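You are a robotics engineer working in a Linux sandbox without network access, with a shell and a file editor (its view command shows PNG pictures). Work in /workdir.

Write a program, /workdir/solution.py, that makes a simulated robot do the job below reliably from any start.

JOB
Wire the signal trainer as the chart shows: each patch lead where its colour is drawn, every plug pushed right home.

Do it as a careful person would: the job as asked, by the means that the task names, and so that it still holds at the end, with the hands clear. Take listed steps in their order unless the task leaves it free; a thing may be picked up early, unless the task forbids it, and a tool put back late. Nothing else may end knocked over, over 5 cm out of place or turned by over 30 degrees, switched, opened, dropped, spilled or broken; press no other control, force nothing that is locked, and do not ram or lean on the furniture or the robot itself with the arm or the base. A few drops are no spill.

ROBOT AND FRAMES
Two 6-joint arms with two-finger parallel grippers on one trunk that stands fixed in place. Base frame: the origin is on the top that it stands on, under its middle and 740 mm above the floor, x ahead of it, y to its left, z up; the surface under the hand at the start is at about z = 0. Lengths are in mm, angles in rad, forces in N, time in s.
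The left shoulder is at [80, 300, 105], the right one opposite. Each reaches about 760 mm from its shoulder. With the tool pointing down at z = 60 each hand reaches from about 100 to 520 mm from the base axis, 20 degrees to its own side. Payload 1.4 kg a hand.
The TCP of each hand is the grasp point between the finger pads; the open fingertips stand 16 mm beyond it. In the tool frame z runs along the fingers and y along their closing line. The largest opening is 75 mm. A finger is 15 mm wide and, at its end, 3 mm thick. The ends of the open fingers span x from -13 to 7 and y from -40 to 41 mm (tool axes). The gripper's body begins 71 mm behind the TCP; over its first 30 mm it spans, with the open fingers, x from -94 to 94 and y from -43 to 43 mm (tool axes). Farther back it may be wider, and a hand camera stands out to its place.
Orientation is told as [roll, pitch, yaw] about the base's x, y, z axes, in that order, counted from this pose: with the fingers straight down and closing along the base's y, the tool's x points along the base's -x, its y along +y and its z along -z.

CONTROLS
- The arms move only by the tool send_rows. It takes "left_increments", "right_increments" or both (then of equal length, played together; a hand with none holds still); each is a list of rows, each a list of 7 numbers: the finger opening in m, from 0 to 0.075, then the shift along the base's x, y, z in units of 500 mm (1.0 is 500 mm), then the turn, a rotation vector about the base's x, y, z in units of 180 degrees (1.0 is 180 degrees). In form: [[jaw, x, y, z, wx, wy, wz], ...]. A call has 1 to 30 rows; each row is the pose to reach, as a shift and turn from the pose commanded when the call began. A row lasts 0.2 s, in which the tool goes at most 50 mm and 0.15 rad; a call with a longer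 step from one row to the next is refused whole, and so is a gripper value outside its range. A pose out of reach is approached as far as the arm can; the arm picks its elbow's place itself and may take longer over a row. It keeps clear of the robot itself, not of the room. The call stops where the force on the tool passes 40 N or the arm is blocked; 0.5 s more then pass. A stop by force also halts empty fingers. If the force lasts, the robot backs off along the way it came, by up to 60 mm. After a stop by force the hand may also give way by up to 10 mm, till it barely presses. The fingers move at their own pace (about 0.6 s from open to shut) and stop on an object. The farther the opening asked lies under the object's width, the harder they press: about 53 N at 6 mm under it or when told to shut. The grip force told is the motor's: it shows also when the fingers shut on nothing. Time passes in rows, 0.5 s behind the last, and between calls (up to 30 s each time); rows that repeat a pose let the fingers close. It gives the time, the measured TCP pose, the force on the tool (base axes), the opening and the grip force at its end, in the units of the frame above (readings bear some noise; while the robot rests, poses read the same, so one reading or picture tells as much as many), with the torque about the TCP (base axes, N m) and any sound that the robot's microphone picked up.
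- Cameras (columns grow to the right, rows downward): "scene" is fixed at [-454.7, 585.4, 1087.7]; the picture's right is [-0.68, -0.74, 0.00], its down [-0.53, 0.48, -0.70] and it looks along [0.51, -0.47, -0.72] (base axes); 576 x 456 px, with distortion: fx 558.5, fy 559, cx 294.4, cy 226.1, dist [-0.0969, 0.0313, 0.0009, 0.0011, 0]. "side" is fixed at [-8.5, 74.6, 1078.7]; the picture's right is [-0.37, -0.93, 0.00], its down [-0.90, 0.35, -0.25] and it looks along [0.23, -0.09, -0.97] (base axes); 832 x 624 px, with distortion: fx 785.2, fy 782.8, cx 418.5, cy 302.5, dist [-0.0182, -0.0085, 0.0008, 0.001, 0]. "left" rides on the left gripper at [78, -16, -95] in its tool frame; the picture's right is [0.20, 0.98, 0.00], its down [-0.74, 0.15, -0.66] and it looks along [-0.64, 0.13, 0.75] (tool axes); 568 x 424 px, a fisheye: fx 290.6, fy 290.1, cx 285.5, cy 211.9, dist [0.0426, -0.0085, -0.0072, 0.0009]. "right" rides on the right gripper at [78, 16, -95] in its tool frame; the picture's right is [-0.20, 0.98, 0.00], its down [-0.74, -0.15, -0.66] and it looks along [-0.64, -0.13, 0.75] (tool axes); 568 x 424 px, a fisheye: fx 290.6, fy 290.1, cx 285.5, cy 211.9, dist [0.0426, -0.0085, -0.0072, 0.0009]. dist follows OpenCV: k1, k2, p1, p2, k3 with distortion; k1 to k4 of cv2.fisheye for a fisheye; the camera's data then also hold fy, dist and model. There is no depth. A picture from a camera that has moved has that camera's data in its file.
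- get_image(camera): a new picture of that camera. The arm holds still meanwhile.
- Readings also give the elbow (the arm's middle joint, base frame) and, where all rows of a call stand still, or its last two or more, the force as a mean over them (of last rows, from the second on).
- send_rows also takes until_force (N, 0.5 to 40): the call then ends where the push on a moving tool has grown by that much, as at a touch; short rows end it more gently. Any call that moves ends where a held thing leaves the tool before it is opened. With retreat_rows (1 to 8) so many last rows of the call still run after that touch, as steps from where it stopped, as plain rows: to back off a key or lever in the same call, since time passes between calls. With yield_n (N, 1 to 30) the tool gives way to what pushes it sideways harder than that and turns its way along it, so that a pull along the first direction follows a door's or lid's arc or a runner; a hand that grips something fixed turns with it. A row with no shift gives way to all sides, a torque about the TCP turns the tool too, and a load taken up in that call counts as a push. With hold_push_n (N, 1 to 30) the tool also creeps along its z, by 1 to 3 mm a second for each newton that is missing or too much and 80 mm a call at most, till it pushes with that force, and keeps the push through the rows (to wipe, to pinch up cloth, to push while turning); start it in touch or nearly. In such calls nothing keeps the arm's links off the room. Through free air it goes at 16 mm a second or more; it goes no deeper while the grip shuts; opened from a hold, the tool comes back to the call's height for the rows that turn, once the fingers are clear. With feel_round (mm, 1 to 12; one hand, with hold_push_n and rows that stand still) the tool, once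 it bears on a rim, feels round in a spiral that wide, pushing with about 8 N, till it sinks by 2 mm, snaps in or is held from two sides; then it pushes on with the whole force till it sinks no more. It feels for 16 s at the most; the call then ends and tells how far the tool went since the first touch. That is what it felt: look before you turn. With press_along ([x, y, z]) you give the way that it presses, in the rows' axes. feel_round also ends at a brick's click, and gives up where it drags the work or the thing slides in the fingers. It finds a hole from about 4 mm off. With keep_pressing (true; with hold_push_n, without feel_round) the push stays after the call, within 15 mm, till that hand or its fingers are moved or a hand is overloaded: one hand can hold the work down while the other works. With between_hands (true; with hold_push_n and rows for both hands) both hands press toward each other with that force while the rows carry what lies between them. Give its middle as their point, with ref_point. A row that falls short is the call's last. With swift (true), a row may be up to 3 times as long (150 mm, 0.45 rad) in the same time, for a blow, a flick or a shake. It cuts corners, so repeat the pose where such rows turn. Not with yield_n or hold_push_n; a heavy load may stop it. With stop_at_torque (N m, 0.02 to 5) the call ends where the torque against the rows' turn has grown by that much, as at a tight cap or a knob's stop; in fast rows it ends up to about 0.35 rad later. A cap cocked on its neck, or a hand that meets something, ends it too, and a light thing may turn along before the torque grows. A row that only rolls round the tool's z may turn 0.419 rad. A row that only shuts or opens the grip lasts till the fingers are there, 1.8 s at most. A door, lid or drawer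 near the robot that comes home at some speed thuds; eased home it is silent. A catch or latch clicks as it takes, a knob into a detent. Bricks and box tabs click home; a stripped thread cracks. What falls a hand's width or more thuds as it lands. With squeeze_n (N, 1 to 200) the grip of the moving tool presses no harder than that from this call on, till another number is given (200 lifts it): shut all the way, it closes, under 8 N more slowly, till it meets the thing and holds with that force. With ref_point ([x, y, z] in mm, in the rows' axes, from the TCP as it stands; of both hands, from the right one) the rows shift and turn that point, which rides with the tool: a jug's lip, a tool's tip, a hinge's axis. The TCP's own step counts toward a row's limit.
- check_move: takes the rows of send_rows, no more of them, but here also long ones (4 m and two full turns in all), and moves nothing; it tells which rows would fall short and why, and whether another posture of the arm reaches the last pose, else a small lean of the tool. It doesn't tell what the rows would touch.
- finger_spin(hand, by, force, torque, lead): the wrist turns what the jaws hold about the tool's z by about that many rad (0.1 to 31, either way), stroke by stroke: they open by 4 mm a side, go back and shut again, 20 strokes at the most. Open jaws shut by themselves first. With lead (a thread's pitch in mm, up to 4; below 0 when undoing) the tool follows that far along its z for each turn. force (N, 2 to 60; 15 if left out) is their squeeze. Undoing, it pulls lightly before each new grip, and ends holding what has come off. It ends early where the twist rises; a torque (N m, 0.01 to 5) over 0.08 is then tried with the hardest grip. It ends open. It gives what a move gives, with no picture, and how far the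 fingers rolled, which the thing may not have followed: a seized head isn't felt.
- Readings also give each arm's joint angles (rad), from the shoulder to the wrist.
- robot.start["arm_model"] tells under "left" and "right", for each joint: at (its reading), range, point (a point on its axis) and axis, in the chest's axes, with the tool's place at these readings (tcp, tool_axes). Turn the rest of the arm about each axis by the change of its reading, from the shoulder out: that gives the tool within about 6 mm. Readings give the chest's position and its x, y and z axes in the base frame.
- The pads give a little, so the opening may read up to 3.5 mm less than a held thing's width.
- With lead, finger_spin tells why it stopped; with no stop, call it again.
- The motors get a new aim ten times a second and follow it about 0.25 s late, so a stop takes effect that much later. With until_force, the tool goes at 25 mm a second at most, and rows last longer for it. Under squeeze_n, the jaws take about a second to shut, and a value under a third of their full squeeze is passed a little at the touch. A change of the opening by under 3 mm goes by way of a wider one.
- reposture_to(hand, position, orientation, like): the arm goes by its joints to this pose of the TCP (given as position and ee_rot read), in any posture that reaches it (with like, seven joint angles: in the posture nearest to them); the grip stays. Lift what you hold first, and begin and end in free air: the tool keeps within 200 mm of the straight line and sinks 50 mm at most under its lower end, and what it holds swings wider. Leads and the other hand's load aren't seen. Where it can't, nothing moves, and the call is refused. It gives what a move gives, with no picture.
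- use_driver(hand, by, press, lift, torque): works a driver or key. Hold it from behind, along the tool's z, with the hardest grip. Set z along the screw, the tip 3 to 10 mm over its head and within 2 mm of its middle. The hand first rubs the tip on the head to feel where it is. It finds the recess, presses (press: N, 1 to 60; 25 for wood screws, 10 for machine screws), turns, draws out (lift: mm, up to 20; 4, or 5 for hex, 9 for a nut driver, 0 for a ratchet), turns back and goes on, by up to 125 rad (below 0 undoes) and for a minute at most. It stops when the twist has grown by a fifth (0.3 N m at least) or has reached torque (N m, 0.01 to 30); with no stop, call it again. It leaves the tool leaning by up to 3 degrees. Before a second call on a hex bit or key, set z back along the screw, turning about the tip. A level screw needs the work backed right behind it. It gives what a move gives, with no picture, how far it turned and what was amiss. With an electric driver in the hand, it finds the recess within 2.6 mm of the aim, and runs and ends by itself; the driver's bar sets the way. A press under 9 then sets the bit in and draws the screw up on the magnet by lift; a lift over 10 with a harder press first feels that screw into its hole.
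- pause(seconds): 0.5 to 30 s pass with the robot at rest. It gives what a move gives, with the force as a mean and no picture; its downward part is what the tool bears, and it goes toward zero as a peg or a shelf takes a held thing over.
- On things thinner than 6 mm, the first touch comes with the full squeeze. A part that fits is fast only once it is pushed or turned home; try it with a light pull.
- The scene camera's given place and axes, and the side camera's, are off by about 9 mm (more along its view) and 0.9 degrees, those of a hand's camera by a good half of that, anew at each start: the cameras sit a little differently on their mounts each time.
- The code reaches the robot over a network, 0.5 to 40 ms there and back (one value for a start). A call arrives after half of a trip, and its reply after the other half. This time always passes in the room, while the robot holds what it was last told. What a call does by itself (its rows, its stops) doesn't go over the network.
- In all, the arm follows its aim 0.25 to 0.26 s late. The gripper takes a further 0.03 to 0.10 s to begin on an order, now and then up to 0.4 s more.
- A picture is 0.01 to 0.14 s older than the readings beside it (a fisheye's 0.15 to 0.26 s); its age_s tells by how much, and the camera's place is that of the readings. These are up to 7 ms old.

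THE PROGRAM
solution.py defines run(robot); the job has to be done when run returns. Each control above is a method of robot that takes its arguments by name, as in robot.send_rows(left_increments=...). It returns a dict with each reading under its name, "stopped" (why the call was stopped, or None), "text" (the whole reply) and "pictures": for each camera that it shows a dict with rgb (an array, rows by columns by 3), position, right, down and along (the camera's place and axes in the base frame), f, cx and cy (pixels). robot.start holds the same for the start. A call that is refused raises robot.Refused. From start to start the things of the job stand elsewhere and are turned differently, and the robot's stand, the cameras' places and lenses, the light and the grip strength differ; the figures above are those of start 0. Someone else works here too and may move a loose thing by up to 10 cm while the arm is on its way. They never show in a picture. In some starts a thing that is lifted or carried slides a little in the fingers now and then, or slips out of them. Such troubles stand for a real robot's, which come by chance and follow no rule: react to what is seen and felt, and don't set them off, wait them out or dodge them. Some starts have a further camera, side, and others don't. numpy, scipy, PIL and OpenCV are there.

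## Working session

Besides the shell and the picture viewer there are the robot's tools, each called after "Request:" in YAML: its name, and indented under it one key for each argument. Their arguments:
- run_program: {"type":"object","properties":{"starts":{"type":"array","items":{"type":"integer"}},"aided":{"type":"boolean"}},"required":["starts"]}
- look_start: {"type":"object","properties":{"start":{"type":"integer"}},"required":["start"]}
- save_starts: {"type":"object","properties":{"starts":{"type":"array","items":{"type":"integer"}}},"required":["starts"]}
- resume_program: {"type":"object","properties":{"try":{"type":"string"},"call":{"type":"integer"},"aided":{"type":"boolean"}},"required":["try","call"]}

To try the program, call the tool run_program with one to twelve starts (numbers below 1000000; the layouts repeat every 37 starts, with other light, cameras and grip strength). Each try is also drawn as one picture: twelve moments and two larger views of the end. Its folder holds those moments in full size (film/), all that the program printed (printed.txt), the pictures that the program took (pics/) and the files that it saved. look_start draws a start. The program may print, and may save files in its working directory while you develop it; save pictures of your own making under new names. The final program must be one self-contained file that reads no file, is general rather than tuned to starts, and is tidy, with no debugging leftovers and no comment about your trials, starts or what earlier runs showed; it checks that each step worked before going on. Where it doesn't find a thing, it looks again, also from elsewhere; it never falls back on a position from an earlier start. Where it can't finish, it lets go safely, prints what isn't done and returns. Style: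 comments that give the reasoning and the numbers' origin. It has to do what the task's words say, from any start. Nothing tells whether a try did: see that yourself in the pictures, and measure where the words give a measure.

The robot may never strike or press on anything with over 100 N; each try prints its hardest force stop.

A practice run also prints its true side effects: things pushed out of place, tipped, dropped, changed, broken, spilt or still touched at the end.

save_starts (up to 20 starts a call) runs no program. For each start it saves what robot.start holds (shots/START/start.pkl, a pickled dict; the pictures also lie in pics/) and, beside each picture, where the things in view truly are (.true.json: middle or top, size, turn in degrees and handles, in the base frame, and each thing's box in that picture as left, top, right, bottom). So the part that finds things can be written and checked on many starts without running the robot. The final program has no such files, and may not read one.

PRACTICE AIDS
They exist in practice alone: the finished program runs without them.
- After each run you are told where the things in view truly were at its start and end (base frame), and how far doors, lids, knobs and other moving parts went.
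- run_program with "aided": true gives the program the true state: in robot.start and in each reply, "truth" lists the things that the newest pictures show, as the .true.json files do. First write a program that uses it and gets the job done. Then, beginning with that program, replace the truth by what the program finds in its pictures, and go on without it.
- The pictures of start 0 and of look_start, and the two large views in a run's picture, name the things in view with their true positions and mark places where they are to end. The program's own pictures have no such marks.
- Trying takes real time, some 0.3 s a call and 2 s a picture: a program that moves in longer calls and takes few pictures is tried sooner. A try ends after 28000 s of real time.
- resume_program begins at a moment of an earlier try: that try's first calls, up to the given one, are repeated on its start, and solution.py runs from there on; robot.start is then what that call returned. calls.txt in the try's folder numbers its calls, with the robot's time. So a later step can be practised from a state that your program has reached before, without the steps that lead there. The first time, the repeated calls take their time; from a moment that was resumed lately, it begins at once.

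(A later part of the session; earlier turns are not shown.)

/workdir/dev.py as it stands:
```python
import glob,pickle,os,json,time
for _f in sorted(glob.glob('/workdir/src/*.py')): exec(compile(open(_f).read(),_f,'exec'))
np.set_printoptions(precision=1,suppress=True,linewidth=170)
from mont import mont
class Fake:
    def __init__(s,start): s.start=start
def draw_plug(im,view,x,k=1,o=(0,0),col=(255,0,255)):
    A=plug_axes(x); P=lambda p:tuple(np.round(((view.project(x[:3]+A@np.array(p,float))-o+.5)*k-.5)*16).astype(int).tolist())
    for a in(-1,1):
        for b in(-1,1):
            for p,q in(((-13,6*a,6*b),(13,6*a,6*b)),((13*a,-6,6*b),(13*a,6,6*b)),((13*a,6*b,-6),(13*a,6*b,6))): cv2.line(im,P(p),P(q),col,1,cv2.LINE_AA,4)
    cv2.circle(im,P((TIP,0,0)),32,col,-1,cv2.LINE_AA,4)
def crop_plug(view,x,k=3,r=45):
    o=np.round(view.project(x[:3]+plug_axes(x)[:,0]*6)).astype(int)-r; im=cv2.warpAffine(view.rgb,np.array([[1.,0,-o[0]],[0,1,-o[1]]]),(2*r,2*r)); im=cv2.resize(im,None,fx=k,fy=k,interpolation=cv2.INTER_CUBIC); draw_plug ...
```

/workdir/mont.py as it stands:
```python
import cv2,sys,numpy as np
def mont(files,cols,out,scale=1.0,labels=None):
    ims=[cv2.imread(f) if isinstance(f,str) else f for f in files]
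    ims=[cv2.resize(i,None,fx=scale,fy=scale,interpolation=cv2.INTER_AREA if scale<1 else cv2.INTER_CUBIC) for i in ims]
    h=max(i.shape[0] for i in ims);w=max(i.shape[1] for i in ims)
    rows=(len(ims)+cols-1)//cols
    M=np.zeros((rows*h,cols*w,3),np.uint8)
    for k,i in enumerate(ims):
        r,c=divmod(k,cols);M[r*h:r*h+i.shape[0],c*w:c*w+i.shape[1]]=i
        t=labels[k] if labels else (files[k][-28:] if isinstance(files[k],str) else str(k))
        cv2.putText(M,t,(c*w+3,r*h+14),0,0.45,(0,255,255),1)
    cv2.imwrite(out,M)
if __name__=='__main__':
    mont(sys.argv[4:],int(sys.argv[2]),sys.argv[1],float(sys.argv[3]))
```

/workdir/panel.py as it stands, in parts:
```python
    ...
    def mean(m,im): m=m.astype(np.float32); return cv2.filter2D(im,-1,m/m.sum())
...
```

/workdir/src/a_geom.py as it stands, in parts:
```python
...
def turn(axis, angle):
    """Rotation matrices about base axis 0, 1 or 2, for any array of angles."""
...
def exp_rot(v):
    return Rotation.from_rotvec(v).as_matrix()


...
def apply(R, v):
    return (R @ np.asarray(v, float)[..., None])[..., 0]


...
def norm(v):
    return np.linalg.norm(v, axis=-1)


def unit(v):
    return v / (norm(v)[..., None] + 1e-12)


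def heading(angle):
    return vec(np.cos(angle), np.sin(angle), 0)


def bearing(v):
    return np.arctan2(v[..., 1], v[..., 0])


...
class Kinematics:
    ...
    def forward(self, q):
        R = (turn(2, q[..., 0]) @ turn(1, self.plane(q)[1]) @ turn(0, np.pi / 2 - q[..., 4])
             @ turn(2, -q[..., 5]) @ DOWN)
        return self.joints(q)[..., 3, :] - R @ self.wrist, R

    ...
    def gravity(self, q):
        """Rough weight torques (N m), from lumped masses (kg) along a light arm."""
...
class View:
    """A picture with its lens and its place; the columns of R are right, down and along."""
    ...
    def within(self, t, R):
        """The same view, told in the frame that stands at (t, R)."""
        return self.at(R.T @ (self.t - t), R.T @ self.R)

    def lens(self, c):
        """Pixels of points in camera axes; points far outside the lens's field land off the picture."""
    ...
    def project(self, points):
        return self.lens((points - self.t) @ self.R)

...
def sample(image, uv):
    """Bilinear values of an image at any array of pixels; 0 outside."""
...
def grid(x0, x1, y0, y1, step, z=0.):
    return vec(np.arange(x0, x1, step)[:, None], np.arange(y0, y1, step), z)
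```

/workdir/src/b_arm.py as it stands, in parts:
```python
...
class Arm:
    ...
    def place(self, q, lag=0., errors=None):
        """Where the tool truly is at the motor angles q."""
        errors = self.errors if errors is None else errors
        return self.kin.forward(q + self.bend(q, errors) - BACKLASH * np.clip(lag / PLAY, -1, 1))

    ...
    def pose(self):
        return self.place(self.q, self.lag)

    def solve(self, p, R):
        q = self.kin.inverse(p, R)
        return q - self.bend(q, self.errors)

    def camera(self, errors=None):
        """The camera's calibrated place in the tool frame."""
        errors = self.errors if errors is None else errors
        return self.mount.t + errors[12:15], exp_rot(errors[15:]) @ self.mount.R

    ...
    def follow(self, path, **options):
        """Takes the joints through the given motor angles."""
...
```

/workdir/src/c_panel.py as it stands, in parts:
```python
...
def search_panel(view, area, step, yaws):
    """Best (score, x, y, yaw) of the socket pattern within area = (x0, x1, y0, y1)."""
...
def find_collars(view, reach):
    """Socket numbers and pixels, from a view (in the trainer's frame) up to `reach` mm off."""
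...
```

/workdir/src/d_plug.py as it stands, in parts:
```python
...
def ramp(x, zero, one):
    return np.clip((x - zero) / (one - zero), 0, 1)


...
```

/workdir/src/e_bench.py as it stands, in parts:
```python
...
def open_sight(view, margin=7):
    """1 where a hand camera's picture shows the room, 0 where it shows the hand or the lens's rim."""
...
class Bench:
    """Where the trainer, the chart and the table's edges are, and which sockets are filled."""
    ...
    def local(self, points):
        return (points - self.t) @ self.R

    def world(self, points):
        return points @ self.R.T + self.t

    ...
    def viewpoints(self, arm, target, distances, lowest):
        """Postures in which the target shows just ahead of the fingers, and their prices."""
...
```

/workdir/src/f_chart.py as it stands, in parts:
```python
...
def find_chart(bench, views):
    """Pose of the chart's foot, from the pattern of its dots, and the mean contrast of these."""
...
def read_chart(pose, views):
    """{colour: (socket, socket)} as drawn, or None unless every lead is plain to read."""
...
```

```bash
cd /workdir; cat > src/g_setup.py <<'E'


# ---------------------------------------------------------------- getting to know the place

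class Setback(Exception):
    """A step did not work; the job goes on with a new look."""


class Workplace:
    """The arms, what they know of the bench, and their ways through free air."""

    def __init__(self, robot):
        self.robot = robot
        self.arms = [Arm(robot, hand) for hand in ('left', 'right')]
        self.bench = Bench(self.arms)
        self.workers = []               # arms that reach the trainer
        self.active = None
        self.wiring = None

    def look(self, arm):
        view = arm.look()
        view.sight = open_sight(view)
        DBG.look(self, view)  #DBG
        return view

    def lifted(self, arm, q, height, inward):
        """Motor angles from q straight up to `height`, then `inward` mm toward the arm's base."""
        p, R = arm.place(q)
        top = vec(p[0], p[1], max(p[2], height))
        way = np.vstack([np.linspace(p, top, int((top[2] - p[2]) / 20) + 2),
                         top + inward * heading(bearing(arm.kin.base - p))])
        way = arm.solve(way, R)
        # High up the wrist cannot keep the tool's tilt; it stays at its limit.
        return np.clip(way, arm.kin.range[:, 0] + .03, arm.kin.range[:, 1] - .03)

    def travel(self, arm, goal, lowest=0., hold=1):
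        """Up, across and down to the motor angles `goal`, on the lowest way that is clear."""
        if self.active not in (None, arm):
            self.park(self.active)
        self.active = arm
        ways = []
        for inward in (0, 70, 140):
            for height in (lowest, 110, 140, 170, 210):
                up, down = (self.lifted(arm, q, max(height, lowest), inward) for q in (arm.q, goal))
                path = np.vstack([up, np.linspace(up[-1], down[-1], 24), down[::-1], goal])
                room = self.bench.room(arm, path, max(arm.jaw, 12), tips=False)
                spare = (room - np.minimum(12, np.linspace(room[0], room[-1], len(room)) - 3)).min()
                ways.append((min(spare, 0), -len(ways), np.vstack([up[1:], down[::-1], goal])))
                if spare >= 0:
                    break
            if spare >= 0:
                break
        spare, _, path = max(ways, key=lambda way: way[:2])
        DBG.say('travel', arm.hand, 'way', len(ways), 'spare', round(spare), 'to', arm.place(goal)[0])  #DBG
        if spare < -10:
            raise Setback('no clear way for the %s arm' % arm.hand)
        if arm.follow(path, hold=hold) or abs(arm.q - goal).max() > .12:
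            raise Setback('the %s arm was held up on its way' % arm.hand)

    def park(self, arm):
        """Folds an arm back over its own side of the table."""
        self.active = arm
        self.travel(arm, np.array([.15 * np.sign(arm.kin.base[1]), -.45, 1.85, 1.15, np.pi / 2, 0]), 170)
        self.active = None

    def look_at(self, arm, target, distances=(190, 230), lowest=120., unlike=()):
        """A picture of the target, from a direction unlike that of the given views; None if out of reach."""
        q, cost = self.bench.viewpoints(arm, target, distances, lowest)
        p, R = arm.place(q)
        cost += .15 * norm(q - arm.q)
        for view in unlike:
            cost += 3 * ramp(norm(unit(p + R @ arm.mount.t - target) - unit(view.t - target)), .55, 0)
        if cost.min() == np.inf:
            return None
        self.travel(arm, q[cost.argmin()], lowest, hold=2)
        return self.look(arm)

    # ------------------------------------------------------------ trainer and arms

    def find_trainer(self):
        """Roughly, from the fixed cameras; if the arms hide it, again with the arms folded back."""
        pictures = {k: v for k, v in self.robot.start['pictures'].items() if k in ('scene', 'side')}
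        for _ in range(2):
            score, x, y, yaw = max(search_panel(View(picture), (120, 640, -760, 560), 2., np.arange(-40, 41, 1.5) * DEG)
                                   for picture in pictures.values())
            if score > 4.5:             # of 14 sockets; clutter reaches about 3
                self.bench.t, self.bench.yaw = vec(x, y, 0), yaw
                return
            self.bench.t = vec(900, 0, 0)
            for arm in self.arms:
                self.park(arm)
            pictures = {k: self.robot.get_image(camera=k)['pictures'][k] for k in pictures}
        raise Setback('the trainer was not found')

    def calibrate(self, sightings):
        """Fits the arms' errors and the trainer's place to the sockets seen in many views."""
        bench, n = self.bench, len(SPREAD)
        arms = [arm for arm in self.arms if any(view.arm is arm for view, _ in sightings)]
        data = []
        for arm in arms:
            views, found = zip(*[s for s in sightings if s[0].arm is arm])
            data.append((np.array([v.q for v in views]), np.array([v.lag for v in views]),
                         np.repeat(np.arange(len(views)), [len(f) for f in found]),
                         SOCKETS[[i for f in found for i in f]], np.array([uv for f in found for uv in f.values()])))

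        def misfits(x):
            for k, (arm, (q, lag, index, sockets, pixels)) in enumerate(zip(arms, data)):
                errors = USUAL + SPREAD * x[3 + n * k:][:n]
                (p, R), (t, M) = arm.place(q, lag, errors), arm.camera(errors)
                points = sockets @ turn(2, x[2]).T + vec(x[0], x[1], 0)
                yield arm.mount.lens(apply(inv(R @ M)[index], points - (p + R @ t)[index])) - pixels
        x = np.concatenate([bench.t[:2], [bench.yaw]] + [(arm.errors - USUAL) / SPREAD for arm in arms])
        # The sockets of one view share its error, so each counts as if it were 2 px uncertain.
        x = least_squares(lambda x: np.r_[np.vstack(list(misfits(x))).ravel() / 2, x[3:]], x,
                          x_scale=np.r_[10, 10, .03, np.ones(len(x) - 3)]).x
        bench.t, bench.yaw = vec(x[0], x[1], 0), x[2]
        for k, arm in enumerate(arms):
            arm.errors = USUAL + SPREAD * x[3 + n * k:][:n]
        return np.concatenate([np.sqrt(np.bincount(d[2], norm(e) ** 2) / np.bincount(d[2]))
                               for d, e in zip(data, misfits(x))])

    def refreshed(self, view):
        """A view placed anew by the latest calibration."""
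        placed = view.arm.view(view.picture, view.q, view.lag)
        placed.sight, placed.width = view.sight, view.width
        return placed

    def tour(self):
        """Looks at the panel from postures as unlike as possible; returns the views."""
        bench, sightings, views = self.bench, [], []
        self.workers = [arm for arm in self.arms if norm(bench.world(CASE.mean(0)) - arm.kin.base) < 560]
        for arm in sorted(self.workers, key=lambda arm: norm(bench.t - arm.kin.base)):
            visited, good = [], 0
            while good < 10 and len(visited) < 18:
                # The first view keeps well away, as the trainer's place may be 40 mm off until then.
                options = [bench.viewpoints(arm, bench.world(vec(x, y, TOP)), (170, 210, 250), 120 if good > 2 else 165)
                           for x in (-70, -20) for y in (-60, 0, 60)]
                q, cost = (np.concatenate(part) for part in zip(*options))
                if visited:
                    cost -= 5 * norm((q[:, None] - visited) * [1.5, 1, 1, 1, 1.3, .6]).min(1) * min(1, .3 + .25 * good)
                if cost.min() == np.inf:
                    break
                visited.append(q[cost.argmin()])
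                self.travel(arm, visited[-1], 140, hold=2)
                views.append(self.look(arm))
                found = find_collars(views[-1].within(bench.t, bench.R), 40 if good > 2 else 110)
                DBG.say('tour', arm.hand, len(found))  #DBG
                if len(found) >= 6:
                    good += 1
                    sightings.append((views[-1], found))
                    errors = self.calibrate(sightings)
            if good < 6:
                self.workers.remove(arm)
        if not self.workers:
            raise Setback('the hand cameras did not get to see the panel')
        DBG.say('calibrated', errors, bench.t, bench.yaw / DEG, [a.errors * np.r_[[1e3] * 12, 1, 1, 1, [1e3] * 3] for a in self.workers])  #DBG
        for arm in self.workers:
            plans = [sample(v.rgb, self.refreshed(v).project(bench.world(grid(-110, 25, -130, 130, 5., TOP))))
                     for v, _ in sightings if v.arm is arm]
            paper = np.concatenate(plans).reshape(-1, 3).astype(float)
            paper = np.median(paper[paper.sum(1) > np.median(paper.sum(1))], 0)
            arm.white = paper / paper.mean()
        return [self.refreshed(view) for view in views]
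E
cat >> dev.py <<'E'
class Counted:
    """counts calls so that checkpoints can be resumed"""
    def __init__(s,robot,n=0): s._r=robot; s.n=n; s.start=robot.start; s.Refused=robot.Refused; s.truth=None; s.t=0
    def __getattr__(s,k):
        f=getattr(s._r,k)
        def g(**kw):
            s.n+=1; r=f(**kw)
            if 'truth' in r and r['truth']: s.truth=r['truth']
            s.t=r.get('time',s.t)
            if r.get('stopped'): DBG.say('   STOP',r['stopped'][:100])
            for key in r:
                if 'sound' in key or 'heard' in key or 'reach' in key: DBG.say('   ',key,r[key])
            return r
        return g
class DBG:
    robot=None; views=[]
    @staticmethod
    def say(*a): print(f'[{DBG.robot.n if DBG.robot else 0}]',*a,flush=True)
    @staticmethod
    def look(W,v):
        v.call=DBG.robot.n; DBG.views.append((v.call,v.arm.hand,v.q,v.lag,v.width,v.t,v.R,v.arm.errors,v.arm.white,{k:x for k,x in v.picture.items() if k!='rgb'},DBG.robot.truth,W.bench.t,W.bench.yaw))
    @staticmethod
    def flush(): pickle.dump(DBG.views,open('views.pkl','wb'))
    @staticmethod
    def check(W,tag,extra=None):
        r=W.robot; W.robot=None
        for a in W.arms: a.robot=None
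        pickle.dump((W,r.n,extra),open(f'ck_{r.n}.pkl','wb')); DBG.say('CHECKPOINT',tag); W.robot=r
        for a in W.arms: a.robot=r
        DBG.flush()
    @staticmethod
    def load(robot,f):
        W,n,extra=pickle.load(open(f,'rb')); DBG.robot=W.robot=Counted(robot,n)
        for a in W.arms: a.robot=W.robot
        return W,extra
    @staticmethod
    def plug(colour,near):
        T=[t for t in DBG.robot.truth or [] if t['name']==colour+' banana plug']
        if T: t=min(T,key=lambda t:norm(near-t['centre'])); return np.array(t['centre']),t['tilt'],t['yaw']
E
cat > solution.py <<'E'
import sys
sys.path.insert(0,'/workdir')
from dev import *
def run(robot):
    DBG.robot=robot=Counted(robot); W=Workplace(robot); W.find_trainer(); DBG.say(W.bench.t)
    views=W.tour(); pose,q=find_chart(W.bench,views); DBG.say('chart',W.bench.local(pose*[1,1,0]),q,read_chart(pose,views)); W.bench.chart=(pose*[1,1,0],pose[2])
    DBG.check(W,'tour',views)
E
```

```text
(no output)
```

Request:
run_program:
  starts: [0,1,3,13]
  aided: true

```text
start 0: the program ran to its end; ended at 104 s after 42 calls; force stops 0; side effects: none; picture: runs/013_start0/film.png
truly, at the start (base frame, mm): red patch lead middle [176.0, 173.0, 3.0]; red banana plug middle [140.0, 76.0, 6.0], turned -105.0 degrees; red banana plug middle [179.0, 69.0, 6.0], turned -107.0 degrees; green patch lead middle [174.0, -263.0, 3.0]; green banana plug middle [128.0, -171.0, 6.0], turned -65.0 degrees; green banana plug middle [166.0, -160.0, 6.0], turned -74.0 degrees; yellow patch lead middle [316.0, 271.0, 3.0]; yellow banana plug middle [323.0, 168.0, 6.0], turned -59.0 degrees; yellow banana plug middle [362.0, 178.0, 6.0], turned -78.0 degrees; white patch lead middle [393.0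, -386.0, 4.0]; white banana plug middle [339.0, -294.0, 6.0], turned -90.0 degrees; white banana plug middle [378.0, -286.0, 6.0], turned 125.0 degrees; blue patch lead middle [456.0, 305.0, 3.0]; blue banana plug middle [407.0, 214.0, 6.0], turned -110.0 degrees; blue banana plug middle [445.0, 202.0, 6.0], turned -102.0 degrees; black patch lead middle [447.0, -365.0, 4.0]
truly, at the end (base frame, mm): red patch lead middle [176.0, 173.0, 3.0]; red banana plug middle [140.0, 76.0, 6.0], turned -105.0 degrees; red banana plug middle [179.0, 69.0, 6.0], turned -107.0 degrees; green patch lead middle [174.0, -263.0, 3.0]; green banana plug middle [128.0, -171.0, 6.0], turned -65.0 degrees; green banana plug middle [166.0, -160.0, 6.0], turned -74.0 degrees; yellow patch lead middle [316.0, 271.0, 3.0]; yellow banana plug middle [323.0, 168.0, 6.0], turned -59.0 degrees; yellow banana plug middle [362.0, 178.0, 6.0], turned -78.0 degrees; white patch lead middle [393.0, -386.0, 4.0]; white banana plug middle [339.0, -294.0, 6.0], turned -90.0 degrees; white banana plug middle [378.0, -286.0, 6.0], turned 125.0 degrees; blue patch lead middle [456.0, 305.0, 3.0]; blue banana plug middle [407.0, 214.0, 6.0], turned -110.0 degrees; blue banana plug middle [445.0, 202.0, 6.0], turned -102.0 degrees; black patch lead middle [447.0, -365.0, 4.0]
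[0] [364. -40.   0.]
[0] travel right way 1 spare 0 to [249.5 -97.8 191.9]
[2] tour right 14
[2] travel right way 1 spare 0 to [ 341.9 -188.4  175.5]
[4] tour right 8
[4] travel right way 1 spare 0 to [270.9 -65.5 175.5]
[6] tour right 11
[6] travel right way 1 spare 0 to [250.  -20.1 148. ]
[8] tour right 8
[8] travel right way 1 spare 0 to [ 369.8 -159.1  148. ]
[11] tour right 7
[11] travel right way 1 spare 0 to [370.1  20.3 125.9]
[13] tour right 8
[13] travel right way 1 spare 0 to [348.   16.6 130. ]
[15] tour right 6
[15] travel right way 1 spare 0 to [ 373.4 -105.4  125.9]
[17] tour right 10
[17] travel right way 1 spare 0 to [ 284.3 -116.2  128.6]
[19] tour right 12
[19] travel right way 1 spare 0 to [ 307.9 -132.4  125.9]
[21] tour right 6
[21] travel right way 1 spare 0 to [ 292.1 -341.4  221.1]
[22] travel left way 1 spare 0 to [286.5 -63.4 191.8]
[24] tour left 6
[24] travel left way 1 spare 0 to [224.7  51.3 174.9]
[26] tour left 9
[26] travel left way 1 spare 0 to [296.   92.8 174.9]
[28] tour left 9
[28] travel left way 1 spare 0 to [ 250.  -110.7  151.5]
[30] tour left 12
[30] travel left way 1 spare 0 to [321.5  23.3 126.2]
[32] tour left 10
[32] travel left way 1 spare 0 to [305.4   9.2 129.8]
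[34] tour left 13
[34] travel left way 1 spare 0 to [369.2 -64.9 151.5]
[36] tour left 7
[36] travel left way 1 spare 0 to [307.6  31.3 160.8]
[38] tour left 12
[38] travel left way 1 spare 0 to [ 283.5 -100.3  128.1]
[40] tour left 13
[40] travel left way 1 spare 0 to [ 302.6 -107.   129.8]
[42] tour left 14
[42] calibrated [1.9 1.2 1.4 0.9 0.7 0.9 0.6 0.8 0.9 1.4 0.3 1.1 1.7 0.9 0.9 1.1 1.2 1.3 0.4 0.9] [368.8 -49.1   0. ] -0.6063310056723478 [array([-31.7,  -4.3, -10.1, -53.2, -21.6,  25.8,  -0. ,   0.9,   0.2,   5. ,  -0.7,  -0. ,   1.1,  -3.1,  -2.3,  -9.3,  -3.2,   1.7]), array([ -0.9,  -5.2,   0.2, -15.2,  42.9,  22.9,  -0. ,   0.4,   0.4,   2.3,   0.1,  -0. ,  -5.8,   4.5,   3.9,  -0.2,   1.6,  -0.3])]
[42] chart [119.7  57.    0. ] 0.19277889443240273 None
[42] CHECKPOINT tour

start 1: the program ran to its end; ended at 112 s after 44 calls; force stops 0; side effects: none; picture: runs/013_start1/film.png
truly, at the start (base frame, mm): red patch lead middle [233.0, 291.0, 3.0]; red banana plug middle [213.0, 189.0, 6.0], turned -96.0 degrees; red banana plug middle [253.0, 189.0, 6.0], turned -98.0 degrees; green patch lead middle [181.0, -274.0, 3.0]; green banana plug middle [213.0, -176.0, 6.0], turned -110.0 degrees; green banana plug middle [248.0, -196.0, 6.0], turned -119.0 degrees; yellow patch lead middle [321.0, 248.0, 3.0]; yellow banana plug middle [301.0, 147.0, 6.0], turned -75.0 degrees; yellow banana plug middle [341.0, 147.0, 6.0], turned -93.0 degrees; white patch lead middle [303.0, -342.0, 3.0]; white banana plug middle [290.0, -240.0, 6.0], turned -84.0 degrees; white banana plug middle [330.0, -242.0, 6.0], turned -93.0 degrees; blue patch lead middle [408.0, 271.0, 3.0]; blue banana plug middle [389.0, 169.0, 6.0], turned -93.0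 degrees; blue banana plug middle [429.0, 169.0, 6.0], turned -85.0 degrees; black patch lead middle [475.0, -384.0, 3.0]
truly, at the end (base frame, mm): red patch lead middle [233.0, 291.0, 3.0]; red banana plug middle [213.0, 189.0, 6.0], turned -96.0 degrees; red banana plug middle [253.0, 189.0, 6.0], turned -98.0 degrees; green patch lead middle [181.0, -274.0, 3.0]; green banana plug middle [213.0, -176.0, 6.0], turned -110.0 degrees; green banana plug middle [248.0, -196.0, 6.0], turned -119.0 degrees; yellow patch lead middle [321.0, 248.0, 3.0]; yellow banana plug middle [301.0, 147.0, 6.0], turned -75.0 degrees; yellow banana plug middle [341.0, 147.0, 6.0], turned -93.0 degrees; white patch lead middle [303.0, -342.0, 3.0]; white banana plug middle [290.0, -240.0, 6.0], turned -84.0 degrees; white banana plug middle [330.0, -242.0, 6.0], turned -93.0 degrees; blue patch lead middle [408.0, 271.0, 3.0]; blue banana plug middle [389.0, 169.0, 6.0], turned -93.0 degrees; blue banana plug middle [429.0, 169.0, 6.0], turned -85.0 degrees; black patch lead middle [475.0, -384.0, 3.0]
[0] [424. -60.   0.]
[0] travel right way 1 spare 0 to [ 309.5 -108.8  191.5]
[2] tour right 14
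[2] travel right way 1 spare 0 to [ 390.8 -186.9  175.2]
[4] tour right 8
[4] travel right way 1 spare 0 to [309.8 -65.8 175.2]
[6] tour right 12
[6] travel right way 1 spare 0 to [298.4 -19.8 147.3]
[8] tour right 8
[8] travel right way 1 spare 0 to [ 411.5 -166.7  147.3]
[11] tour right 7
[11] travel right way 1 spare 0 to [416.  -42.1 125.4]
[13] tour right 11
[13] travel right way 1 spare 0 to [344.5  11.7 129.6]
[15] tour right 6
[15] travel right way 1 spare 0 to [ 328.4 -121.5  128.4]
[17] tour right 14
[17] travel right way 1 spare 0 to [266.5  25.7 175.2]
[19] tour right 8
[19] travel right way 1 spare 0 to [349.5   7.2 129.6]
[21] tour right 11
[21] travel right way 1 spare 0 to [ 286.9 -335.5  215.9]
[22] travel left way 1 spare 0 to [313.  -78.4 191.2]
[24] tour left 13
[24] travel left way 1 spare 0 to [335.6  85.2 174.3]
[26] tour left 7
[26] travel left way 1 spare 0 to [269.   38.  174.3]
[28] tour left 8
[28] travel left way 1 spare 0 to [327.7  -1.4 127.5]
[30] tour left 11
[30] travel left way 1 spare 0 to [362.1 -68.9 150.9]
[33] tour left 7
[33] travel left way 1 spare 0 to [339.6 -96.  127.5]
[35] tour left 8
[35] travel left way 1 spare 0 to [359.4  23.3 125.6]
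[37] tour left 10
[37] travel left way 1 spare 0 to [ 324.2 -103.4  127.4]
[39] tour left 9
[39] travel left way 1 spare 0 to [321.2  -5.9 125.6]
[42] tour left 12
[42] travel left way 1 spare 0 to [386.3  30.6 160.2]
[44] tour left 10
[44] calibrated [0.8 0.8 0.9 2.  0.9 2.6 2.  1.8 0.9 0.7 0.6 1.6 1.1 0.9 0.7 2.  1.  1.2 1.  1.6] [409.8 -50.9   0. ] -0.22414400330978493 [array([-14.6,  -9.9,  -0. ,  19.7, -45.8, -21.4,   0. ,   1.2,   1.6,   4.8,  -1.2,   0. ,   1.5,  -0.3,  -0.7,   5.9,   1.8,  -0.8]), array([14. , -4.6,  5.5, 10.8, 17.4, 42.6,  0. ,  0.9,  0.9, -0.2,  0.2,  0. , -5.6, -1.1, -5.2,  2.6, -3.7,  1.8])]
[44] chart [ 61.2 135.3   0. ] 0.10674974640870391 None
[44] CHECKPOINT tour

start 3: the program crashed; ended at 32 s after 13 calls; force stops 0; side effects: none; picture: runs/013_start3/film.png
truly, at the start (base frame, mm): red patch lead middle [169.0, -90.0, 3.0]; red banana plug middle [130.0, -186.0, 6.0], turned -107.0 degrees; red banana plug middle [169.0, -194.0, 6.0], turned -109.0 degrees; green patch lead middle [144.0, -611.0, 3.0]; green banana plug middle [88.0, -524.0, 6.0], turned -59.0 degrees; green banana plug middle [125.0, -509.0, 6.0], turned -68.0 degrees; yellow patch lead middle [287.0, -18.0, 3.0]; yellow banana plug middle [257.0, -117.0, 6.0], turned -80.0 degrees; yellow banana plug middle [297.0, -121.0, 6.0], turned -99.0 degrees; white patch lead middle [263.0, -662.0, 3.0]; white banana plug middle [257.0, -558.0, 6.0], turned -89.0 degrees; white banana plug middle [297.0, -564.0, 6.0], turned -98.0 degrees; blue patch lead middle [368.0, -24.0, 3.0]; blue banana plug middle [338.0, -123.0, 6.0], turned -99.0 degrees; blue banana plug middle [378.0, -127.0, 6.0], turned -91.0 degrees; black patch lead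 middle [424.0, -678.0, 3.0]
truly, at the end (base frame, mm): red patch lead middle [169.0, -90.0, 3.0]; red banana plug middle [130.0, -186.0, 6.0], turned -107.0 degrees; red banana plug middle [169.0, -194.0, 6.0], turned -109.0 degrees; green patch lead middle [144.0, -611.0, 3.0]; green banana plug middle [88.0, -524.0, 6.0], turned -59.0 degrees; green banana plug middle [125.0, -509.0, 6.0], turned -68.0 degrees; yellow patch lead middle [287.0, -18.0, 3.0]; yellow banana plug middle [257.0, -117.0, 6.0], turned -80.0 degrees; yellow banana plug middle [297.0, -121.0, 6.0], turned -99.0 degrees; white patch lead middle [263.0, -662.0, 3.0]; white banana plug middle [257.0, -558.0, 6.0], turned -89.0 degrees; white banana plug middle [297.0, -564.0, 6.0], turned -98.0 degrees; blue patch lead middle [368.0, -24.0, 3.0]; blue banana plug middle [338.0, -123.0, 6.0], turned -99.0 degrees; blue banana plug middle [378.0, -127.0, 6.0], turned -91.0 degrees; black patch lead middle [424.0, -678.0, 3.0]
[0] [ 372. -362.    0.]
[0] travel right way 1 spare 0 to [ 274.4 -388.   190.5]
[2] tour right 9
[2] travel right way 1 spare 0 to [ 215.7 -435.8  173.7]
[4] tour right 9
[4] travel right way 1 spare 0 to [ 235.6 -248.2  173.7]
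[6] tour right 8
[6] travel right way 1 spare 0 to [ 336.7 -249.1  148.1]
[9] tour right 7
[9] travel right way 1 spare 0 to [ 307.7 -401.5  125. ]
[11] tour right 13
[11] travel right way 1 spare 0 to [ 267.1 -465.4  148.1]
Traceback (most recent call last):
  File "solution.py", line 6, in run
    views=W.tour(); pose,q=find_chart(W.bench,views); DBG.say('chart',W.bench.local(pose*[1,1,0]),q,read_chart(pose,views)); W.bench.chart=(pose*[1,1,0],pose[2])
  File "/workdir/src/g_setup.py", line 144, in tour
    self.travel(arm, visited[-1], 140, hold=2)
    ~~~~~~~~~~~^^^^^^^^^^^^^^^^^^^^^^^^^^^^^^^
  File "/workdir/src/g_setup.py", line 57, in travel
    if arm.follow(path, hold=hold) or abs(arm.q - goal).max() > .12:
       ~~~~~~~~~~^^^^^^^^^^^^^^^^^
  File "/workdir/src/b_arm.py", line 112, in follow
    return self.play(aims, **options)
           ~~~~~~~~~^^^^^^^^^^^^^^^^^
  File "/workdir/src/b_arm.py", line 103, in play
    return self.send(rows, hold=hold, **options)
           ~~~~~~~~~^^^^^^^^^^^^^^^^^^^^^^^^^^^^
  File "/workdir/src/b_arm.py", line 79, in send
    self.note(self.robot.send_rows(**{self.hand + '_increments': rows.tolist()}, **options))
              ~~~~~~~~~~~~~~~~~~~~^^^^^^^^^^^^^^^^^^^^^^^^^^^^^^^^^^^^^^^^^^^^^^^^^^^^^^^^^
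  File "/workdir/dev.py", line 21, in g
    s.n+=1; r=f(**kw)
              ~^^^^^^
Refused: row 1 steps farther than a row can; nothing moved

start 13: the program ran to its end; ended at 57 s after 22 calls; force stops 0; side effects: none; picture: runs/013_start13/film.png
truly, at the start (base frame, mm): red patch lead middle [187.0, -144.0, 3.0]; red banana plug middle [165.0, -245.0, 6.0], turned -97.0 degrees; red banana plug middle [205.0, -246.0, 6.0], turned -99.0 degrees; green patch lead middle [285.0, -712.0, 3.0]; green banana plug middle [229.0, -625.0, 6.0], turned -59.0 degrees; green banana plug middle [266.0, -610.0, 6.0], turned -68.0 degrees; yellow patch lead middle [400.0, -66.0, 4.0]; yellow banana plug middle [373.0, -167.0, 6.0], turned -44.0 degrees; yellow banana plug middle [413.0, -167.0, 6.0], turned 79.0 degrees; white patch lead middle [421.0, -719.0, 3.0]; white banana plug middle [371.0, -629.0, 6.0], turned -63.0 degrees; white banana plug middle [409.0, -617.0, 6.0], turned -72.0 degrees; blue patch lead middle [453.0, -66.0, 4.0]; blue banana plug middle [453.0, -167.0, 6.0], turned 14.0 degrees; blue banana plug middle [492.0, -164.0, 6.0], turned -60.0 degrees; black patch lead middle [495.0, -727.0, 3.0]
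truly, at the end (base frame, mm): red patch lead middle [187.0, -144.0, 3.0]; red banana plug middle [165.0, -245.0, 6.0], turned -97.0 degrees; red banana plug middle [205.0, -246.0, 6.0], turned -99.0 degrees; green patch lead middle [285.0, -712.0, 3.0]; green banana plug middle [229.0, -625.0, 6.0], turned -59.0 degrees; green banana plug middle [266.0, -610.0, 6.0], turned -68.0 degrees; yellow patch lead middle [400.0, -66.0, 4.0]; yellow banana plug middle [373.0, -167.0, 6.0], turned -44.0 degrees; yellow banana plug middle [413.0, -167.0, 6.0], turned 79.0 degrees; white patch lead middle [421.0, -719.0, 3.0]; white banana plug middle [371.0, -629.0, 6.0], turned -63.0 degrees; white banana plug middle [409.0, -617.0, 6.0], turned -72.0 degrees; blue patch lead middle [453.0, -66.0, 4.0]; blue banana plug middle [453.0, -167.0, 6.0], turned 14.0 degrees; blue banana plug middle [492.0, -164.0, 6.0], turned -60.0 degrees; black patch lead middle [495.0, -727.0, 3.0]
[0] [ 386. -412.    0.]
[0] travel right way 1 spare 0 to [ 303.2 -422.8  190.6]
[2] tour right 7
[2] travel right way 1 spare 0 to [ 241.  -475.5  173.6]
[4] tour right 8
[4] travel right way 1 spare 0 to [ 274.1 -273.9  173.6]
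[6] tour right 8
[6] travel right way 1 spare 0 to [ 376.9 -313.1  125.2]
[9] tour right 7
[9] travel right way 1 spare 0 to [ 308.3 -341.5  126.8]
[11] tour right 13
[11] travel right way 1 spare 0 to [ 288.2 -495.7  148.3]
[14] tour right 6
[14] travel right way 1 spare 0 to [ 394.4 -462.3  125.1]
[16] tour right 10
[16] travel right way 1 spare 0 to [ 309.  -330.5  126.8]
[18] tour right 8
[18] travel right way 1 spare 0 to [ 367.2 -352.4  126.8]
[20] tour right 10
[20] travel right way 1 spare 0 to [ 354.2 -335.   159.6]
[22] tour right 13
[22] calibrated [0.4 0.6 0.5 0.8 0.7 0.6 0.8 0.4 1.  0.3] [ 394.1 -398.3    0. ] -1.5280319715742725 [array([ -0. ,  -8.2,  -6.1, -28.2, -11. ,  68.2,  -0. ,   0.7,   0.3,   6.6,  -0.8,  -0. ,   9.4,   0. ,  -6.3,   0.7,  -2.1,   3. ])]
[22] chart [144.9  28.9   0. ] 0.3699614729888167 {'red': (0, 10), 'yellow': (3, 8), 'blue': (6, 9), 'green': (2, 11), 'white': (5, 12), 'black': (7, 13)}
[22] CHECKPOINT tour
```

```bash
cd /workdir; grep -hv travel runs/013*/printed.txt | cut -c1-420 | grep -v tour; grep -h tour runs/013*/printed.txt | awk '{printf "%s ",$4}'; tail -3 runs/013_start0/calls.txt | cut -c1-200
```

```text
[0] [364. -40.   0.]
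[42] calibrated [1.9 1.2 1.4 0.9 0.7 0.9 0.6 0.8 0.9 1.4 0.3 1.1 1.7 0.9 0.9 1.1 1.2 1.3 0.4 0.9] [368.8 -49.1   0. ] -0.6063310056723478 [array([-31.7,  -4.3, -10.1, -53.2, -21.6,  25.8,  -0. ,   0.9,   0.2,   5. ,  -0.7,  -0. ,   1.1,  -3.1,  -2.3,  -9.3,  -3.2,   1.7]), array([ -0.9,  -5.2,   0.2, -15.2,  42.9,  22.9,  -0. ,   0.4,   0.4,   2.3,   0.1,  -0. ,  -5.8,   4.5,   3.9,  -0.2,   1.6,  -0.3])]
[42] chart [119.7  57.    0. ] 0.19277889443240273 None
[0] [424. -60.   0.]
[44] calibrated [0.8 0.8 0.9 2.  0.9 2.6 2.  1.8 0.9 0.7 0.6 1.6 1.1 0.9 0.7 2.  1.  1.2 1.  1.6] [409.8 -50.9   0. ] -0.22414400330978493 [array([-14.6,  -9.9,  -0. ,  19.7, -45.8, -21.4,   0. ,   1.2,   1.6,   4.8,  -1.2,   0. ,   1.5,  -0.3,  -0.7,   5.9,   1.8,  -0.8]), array([14. , -4.6,  5.5, 10.8, 17.4, 42.6,  0. ,  0.9,  0.9, -0.2,  0.2,  0. , -5.6, -1.1, -5.2,  2.6, -3.7,  1.8])]
[44] chart [ 61.2 135.3   0. ] 0.10674974640870391 None
[0] [ 386. -412.    0.]
[22] calibrated [0.4 0.6 0.5 0.8 0.7 0.6 0.8 0.4 1.  0.3] [ 394.1 -398.3    0. ] -1.5280319715742725 [array([ -0. ,  -8.2,  -6.1, -28.2, -11. ,  68.2,  -0. ,   0.7,   0.3,   6.6,  -0.8,  -0. ,   9.4,   0. ,  -6.3,   0.7,  -2.1,   3. ])]
[22] chart [144.9  28.9   0. ] 0.3699614729888167 {'red': (0, 10), 'yellow': (3, 8), 'blue': (6, 9), 'green': (2, 11), 'white': (5, 12), 'black': (7, 13)}
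[0] [ 372. -362.    0.]
Traceback (most recent call last):
  File "solution.py", line 6, in run
    if arm.follow(path, hold=hold) or abs(arm.q - goal).max() > .12:
       ~~~~~~~~~~^^^^^^^^^^^^^^^^^
  File "/workdir/src/b_arm.py", line 112, in follow
    return self.play(aims, **options)
           ~~~~~~~~~^^^^^^^^^^^^^^^^^
  File "/workdir/src/b_arm.py", line 103, in play
    return self.send(rows, hold=hold, **options)
           ~~~~~~~~~^^^^^^^^^^^^^^^^^^^^^^^^^^^^
  File "/workdir/src/b_arm.py", line 79, in send
    self.note(self.robot.send_rows(**{self.hand + '_increments': rows.tolist()}, **options))
              ~~~~~~~~~~~~~~~~~~~~^^^^^^^^^^^^^^^^^^^^^^^^^^^^^^^^^^^^^^^^^^^^^^^^^^^^^^^^^
  File "/workdir/dev.py", line 21, in g
    s.n+=1; r=f(**kw)
              ~^^^^^^
Refused: row 1 steps farther than a row can; nothing moved
14 8 11 8 7 8 6 10 12 6 6 9 9 12 10 13 7 12 13 14  14 8 12 8 7 11 6 14 8 11 13 7 8 11 7 8 10 9 12 10  7 8 8 7 13 6 10 8 10 13  9 9 8 7 13 W.bench.chart=(pose*[1,1,0],pose[2]) 144, 40 100.8 s get_image
41 103.6 s send_rows
42 103.6 s get_image
```

```bash
cd /workdir; tail -4 runs/013_start3/calls.txt; cat > t9.py <<'E'
from dev import *
np.set_printoptions(precision=1,suppress=True,linewidth=200)
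def data(s):
    W,n,views=pickle.load(open(glob.glob(f'runs/013_start{s}/ck_*.pkl')[0],'rb'))
    return W,[(v,find_collars(v.within(W.bench.t,W.bench.R),20)) for v in views]
def fit(W,S,opt,show=False):
    sig=np.r_[SPREAD,[3*('b' in opt)]*3,[.01*('b' in opt)]*3,[.003*('l' in opt)]*6,[.01*('g' in opt)]*6,[2*('k' in opt)]*4,[.006*('s' in opt)]*12]+1e-9; n=len(sig); arms=W.workers; D=[]
    for arm in arms:
        views,found=zip(*[s for s in S if s[0].arm is arm]); q=np.array([v.q for v in views])
        D.append((q,np.array([v.lag for v in views]),np.repeat(np.arange(len(views)),[len(f) for f in found]),SOCKETS[[i for f in found for i in f]],np.array([uv for f in found for uv in f.values()]),arm.kin.gravity(q),arm.kin.links.copy()))
    def f(x):
        r=[]
        for k,(arm,(q,lag,ix,so,px,g,L)) in enumerate(zip(arms,D)):
            y=x[3+n*k:][:n]*sig; e=USUAL+y[:18]; arm.kin.links=L*(1+y[36:40]/abs(L))
            p,R=arm.kin.forward(q+e[:6]+e[6:12]*g-(BACKLASH+y[24:30])*np.clip(lag/PLAY,-1,1)+y[30:36]*(q-q.mean(0))+y[40:46]*np.sin(2*q)+y[46:52]*np.cos(2*q)); arm.kin.links=L
            Q=exp_rot(y[21:24]); p=(p-arm.kin.base)@Q.T+arm.kin.base+y[18:21]; R=Q@R; t,M=arm.camera(e)
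            r.append((arm.mount.lens(apply(inv(R@M)[ix],so@turn(2,x[2]).T+vec(x[0],x[1],0)-(p+R@t)[ix]))-px).ravel())
        return np.r_[np.concatenate(r)/2,x[3:]]
    r=least_squares(f,np.r_[W.bench.t[:2],W.bench.yaw,np.zeros(n*len(arms))],x_scale=np.r_[10,10,.03,np.ones(n*len(arms))])
    print(opt,'rms',round(2*np.sqrt(2*np.mean(r.fun[:-n*len(arms)]**2)),2),'cost',round(r.cost,1),r.x[:2],end=' | ')
    if show:
        for k in range(len(arms)):
            y=r.x[3+n*k:][:n]*sig; print('\n    base',y[18:21],y[21:24]*1e3,'bl',y[24:30]*1e3,'gain',y[30:36]*1e3,'links',y[36:40],end='')
for s in(0,1,13):
    W,S=data(s)
    for opt in('','b','l','g','k','s'): fit(W,S,opt)
    fit(W,S,'blgk',True); print()
E
python3 t9.py
```

```text
9 22.8 s get_image
10 26.4 s send_rows
11 26.4 s get_image
12 32.2 s send_rows
 rms 1.07 cost 36.3 [368.9 -49.1] | b rms 0.94 cost 28.9 [369.  -47.4] | l rms 0.83 cost 26.4 [370.5 -47.6] | g rms 0.98 cost 31.8 [370. -48.] | k rms 1.04 cost 35.0 [369.  -50.1] | s rms 0.85 cost 27.3 [369.5 -46.7] | blgk rms 0.7 cost 20.9 [369.7 -46.7] | 
    base [-0.9 -1.3  0.3] [  2.7 -12.2  -6.5] bl [ 1.2  0.1 -0.7 -0.9  0.2  2.4] gain [-1.4  2.8  0.   2.1 -2.5  0.1] links [ 0.2 -0.2  0.4  0.2]
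    base [ 0.9  1.3 -0.1] [ 1.6 -0.2  0.6] bl [ 0.4 -0.7 -1.3  0.  -2.4  2.1] gain [-2.1  0.3  0.3  0.1 -5.4 -0.1] links [-0.  -0.2 -0.6  0.1]
 rms 1.36 cost 52.7 [409.8 -50.9] | b rms 1.1 cost 38.3 [410.9 -50.7] | l rms 1.03 cost 32.6 [411.5 -51.3] | g rms 1.27 cost 47.0 [410.8 -51.8] | k rms 1.33 cost 50.9 [411.  -51.1] | s rms 1.03 cost 35.6 [411.2 -51.8] | blgk rms 0.67 cost 19.6 [412.7 -52.4] | 
    base [-0.2  0.1  1.9] [  7.3 -12.8  -3.1] bl [ 2.1 -0.9  0.3 -0.4 -2.9  1.3] gain [ 3.1 -0.   4.6 -1.6 -2.5  2.2] links [0.9 0.2 0.2 0.2]
    base [ 0.2 -0.1 -0.6] [-6.1 -9.4  1.8] bl [ 0.2  0.7  0.6 -0.8 -2.2  1.4] gain [-1.2 -1.5 -2.2 -2.  -1.6 -1.7] links [-0.3 -0.6  0.5 -0.1]
 rms 0.65 cost 10.3 [ 394.2 -398.3] | b rms 0.6 cost 9.4 [ 394.  -398.1] | l rms 0.44 cost 8.0 [ 394.3 -398.1] | g rms 0.6 cost 9.5 [ 394.2 -398.1] | k rms 0.61 cost 9.5 [ 394.3 -398.3] | s rms 0.49 cost 8.5 [ 394.  -398.5] | blgk rms 0.39 cost 7.0 [ 394.4 -397.9] | 
    base [0.  0.  0.4] [-0.6 -5.5 -0. ] bl [-0.8 -1.6 -0.  -0.3 -0.5  1.8] gain [-0.8  0.7  0.  -1.5 -1.4  0.2] links [ 0.2  0.4  0.2 -0.5]
```

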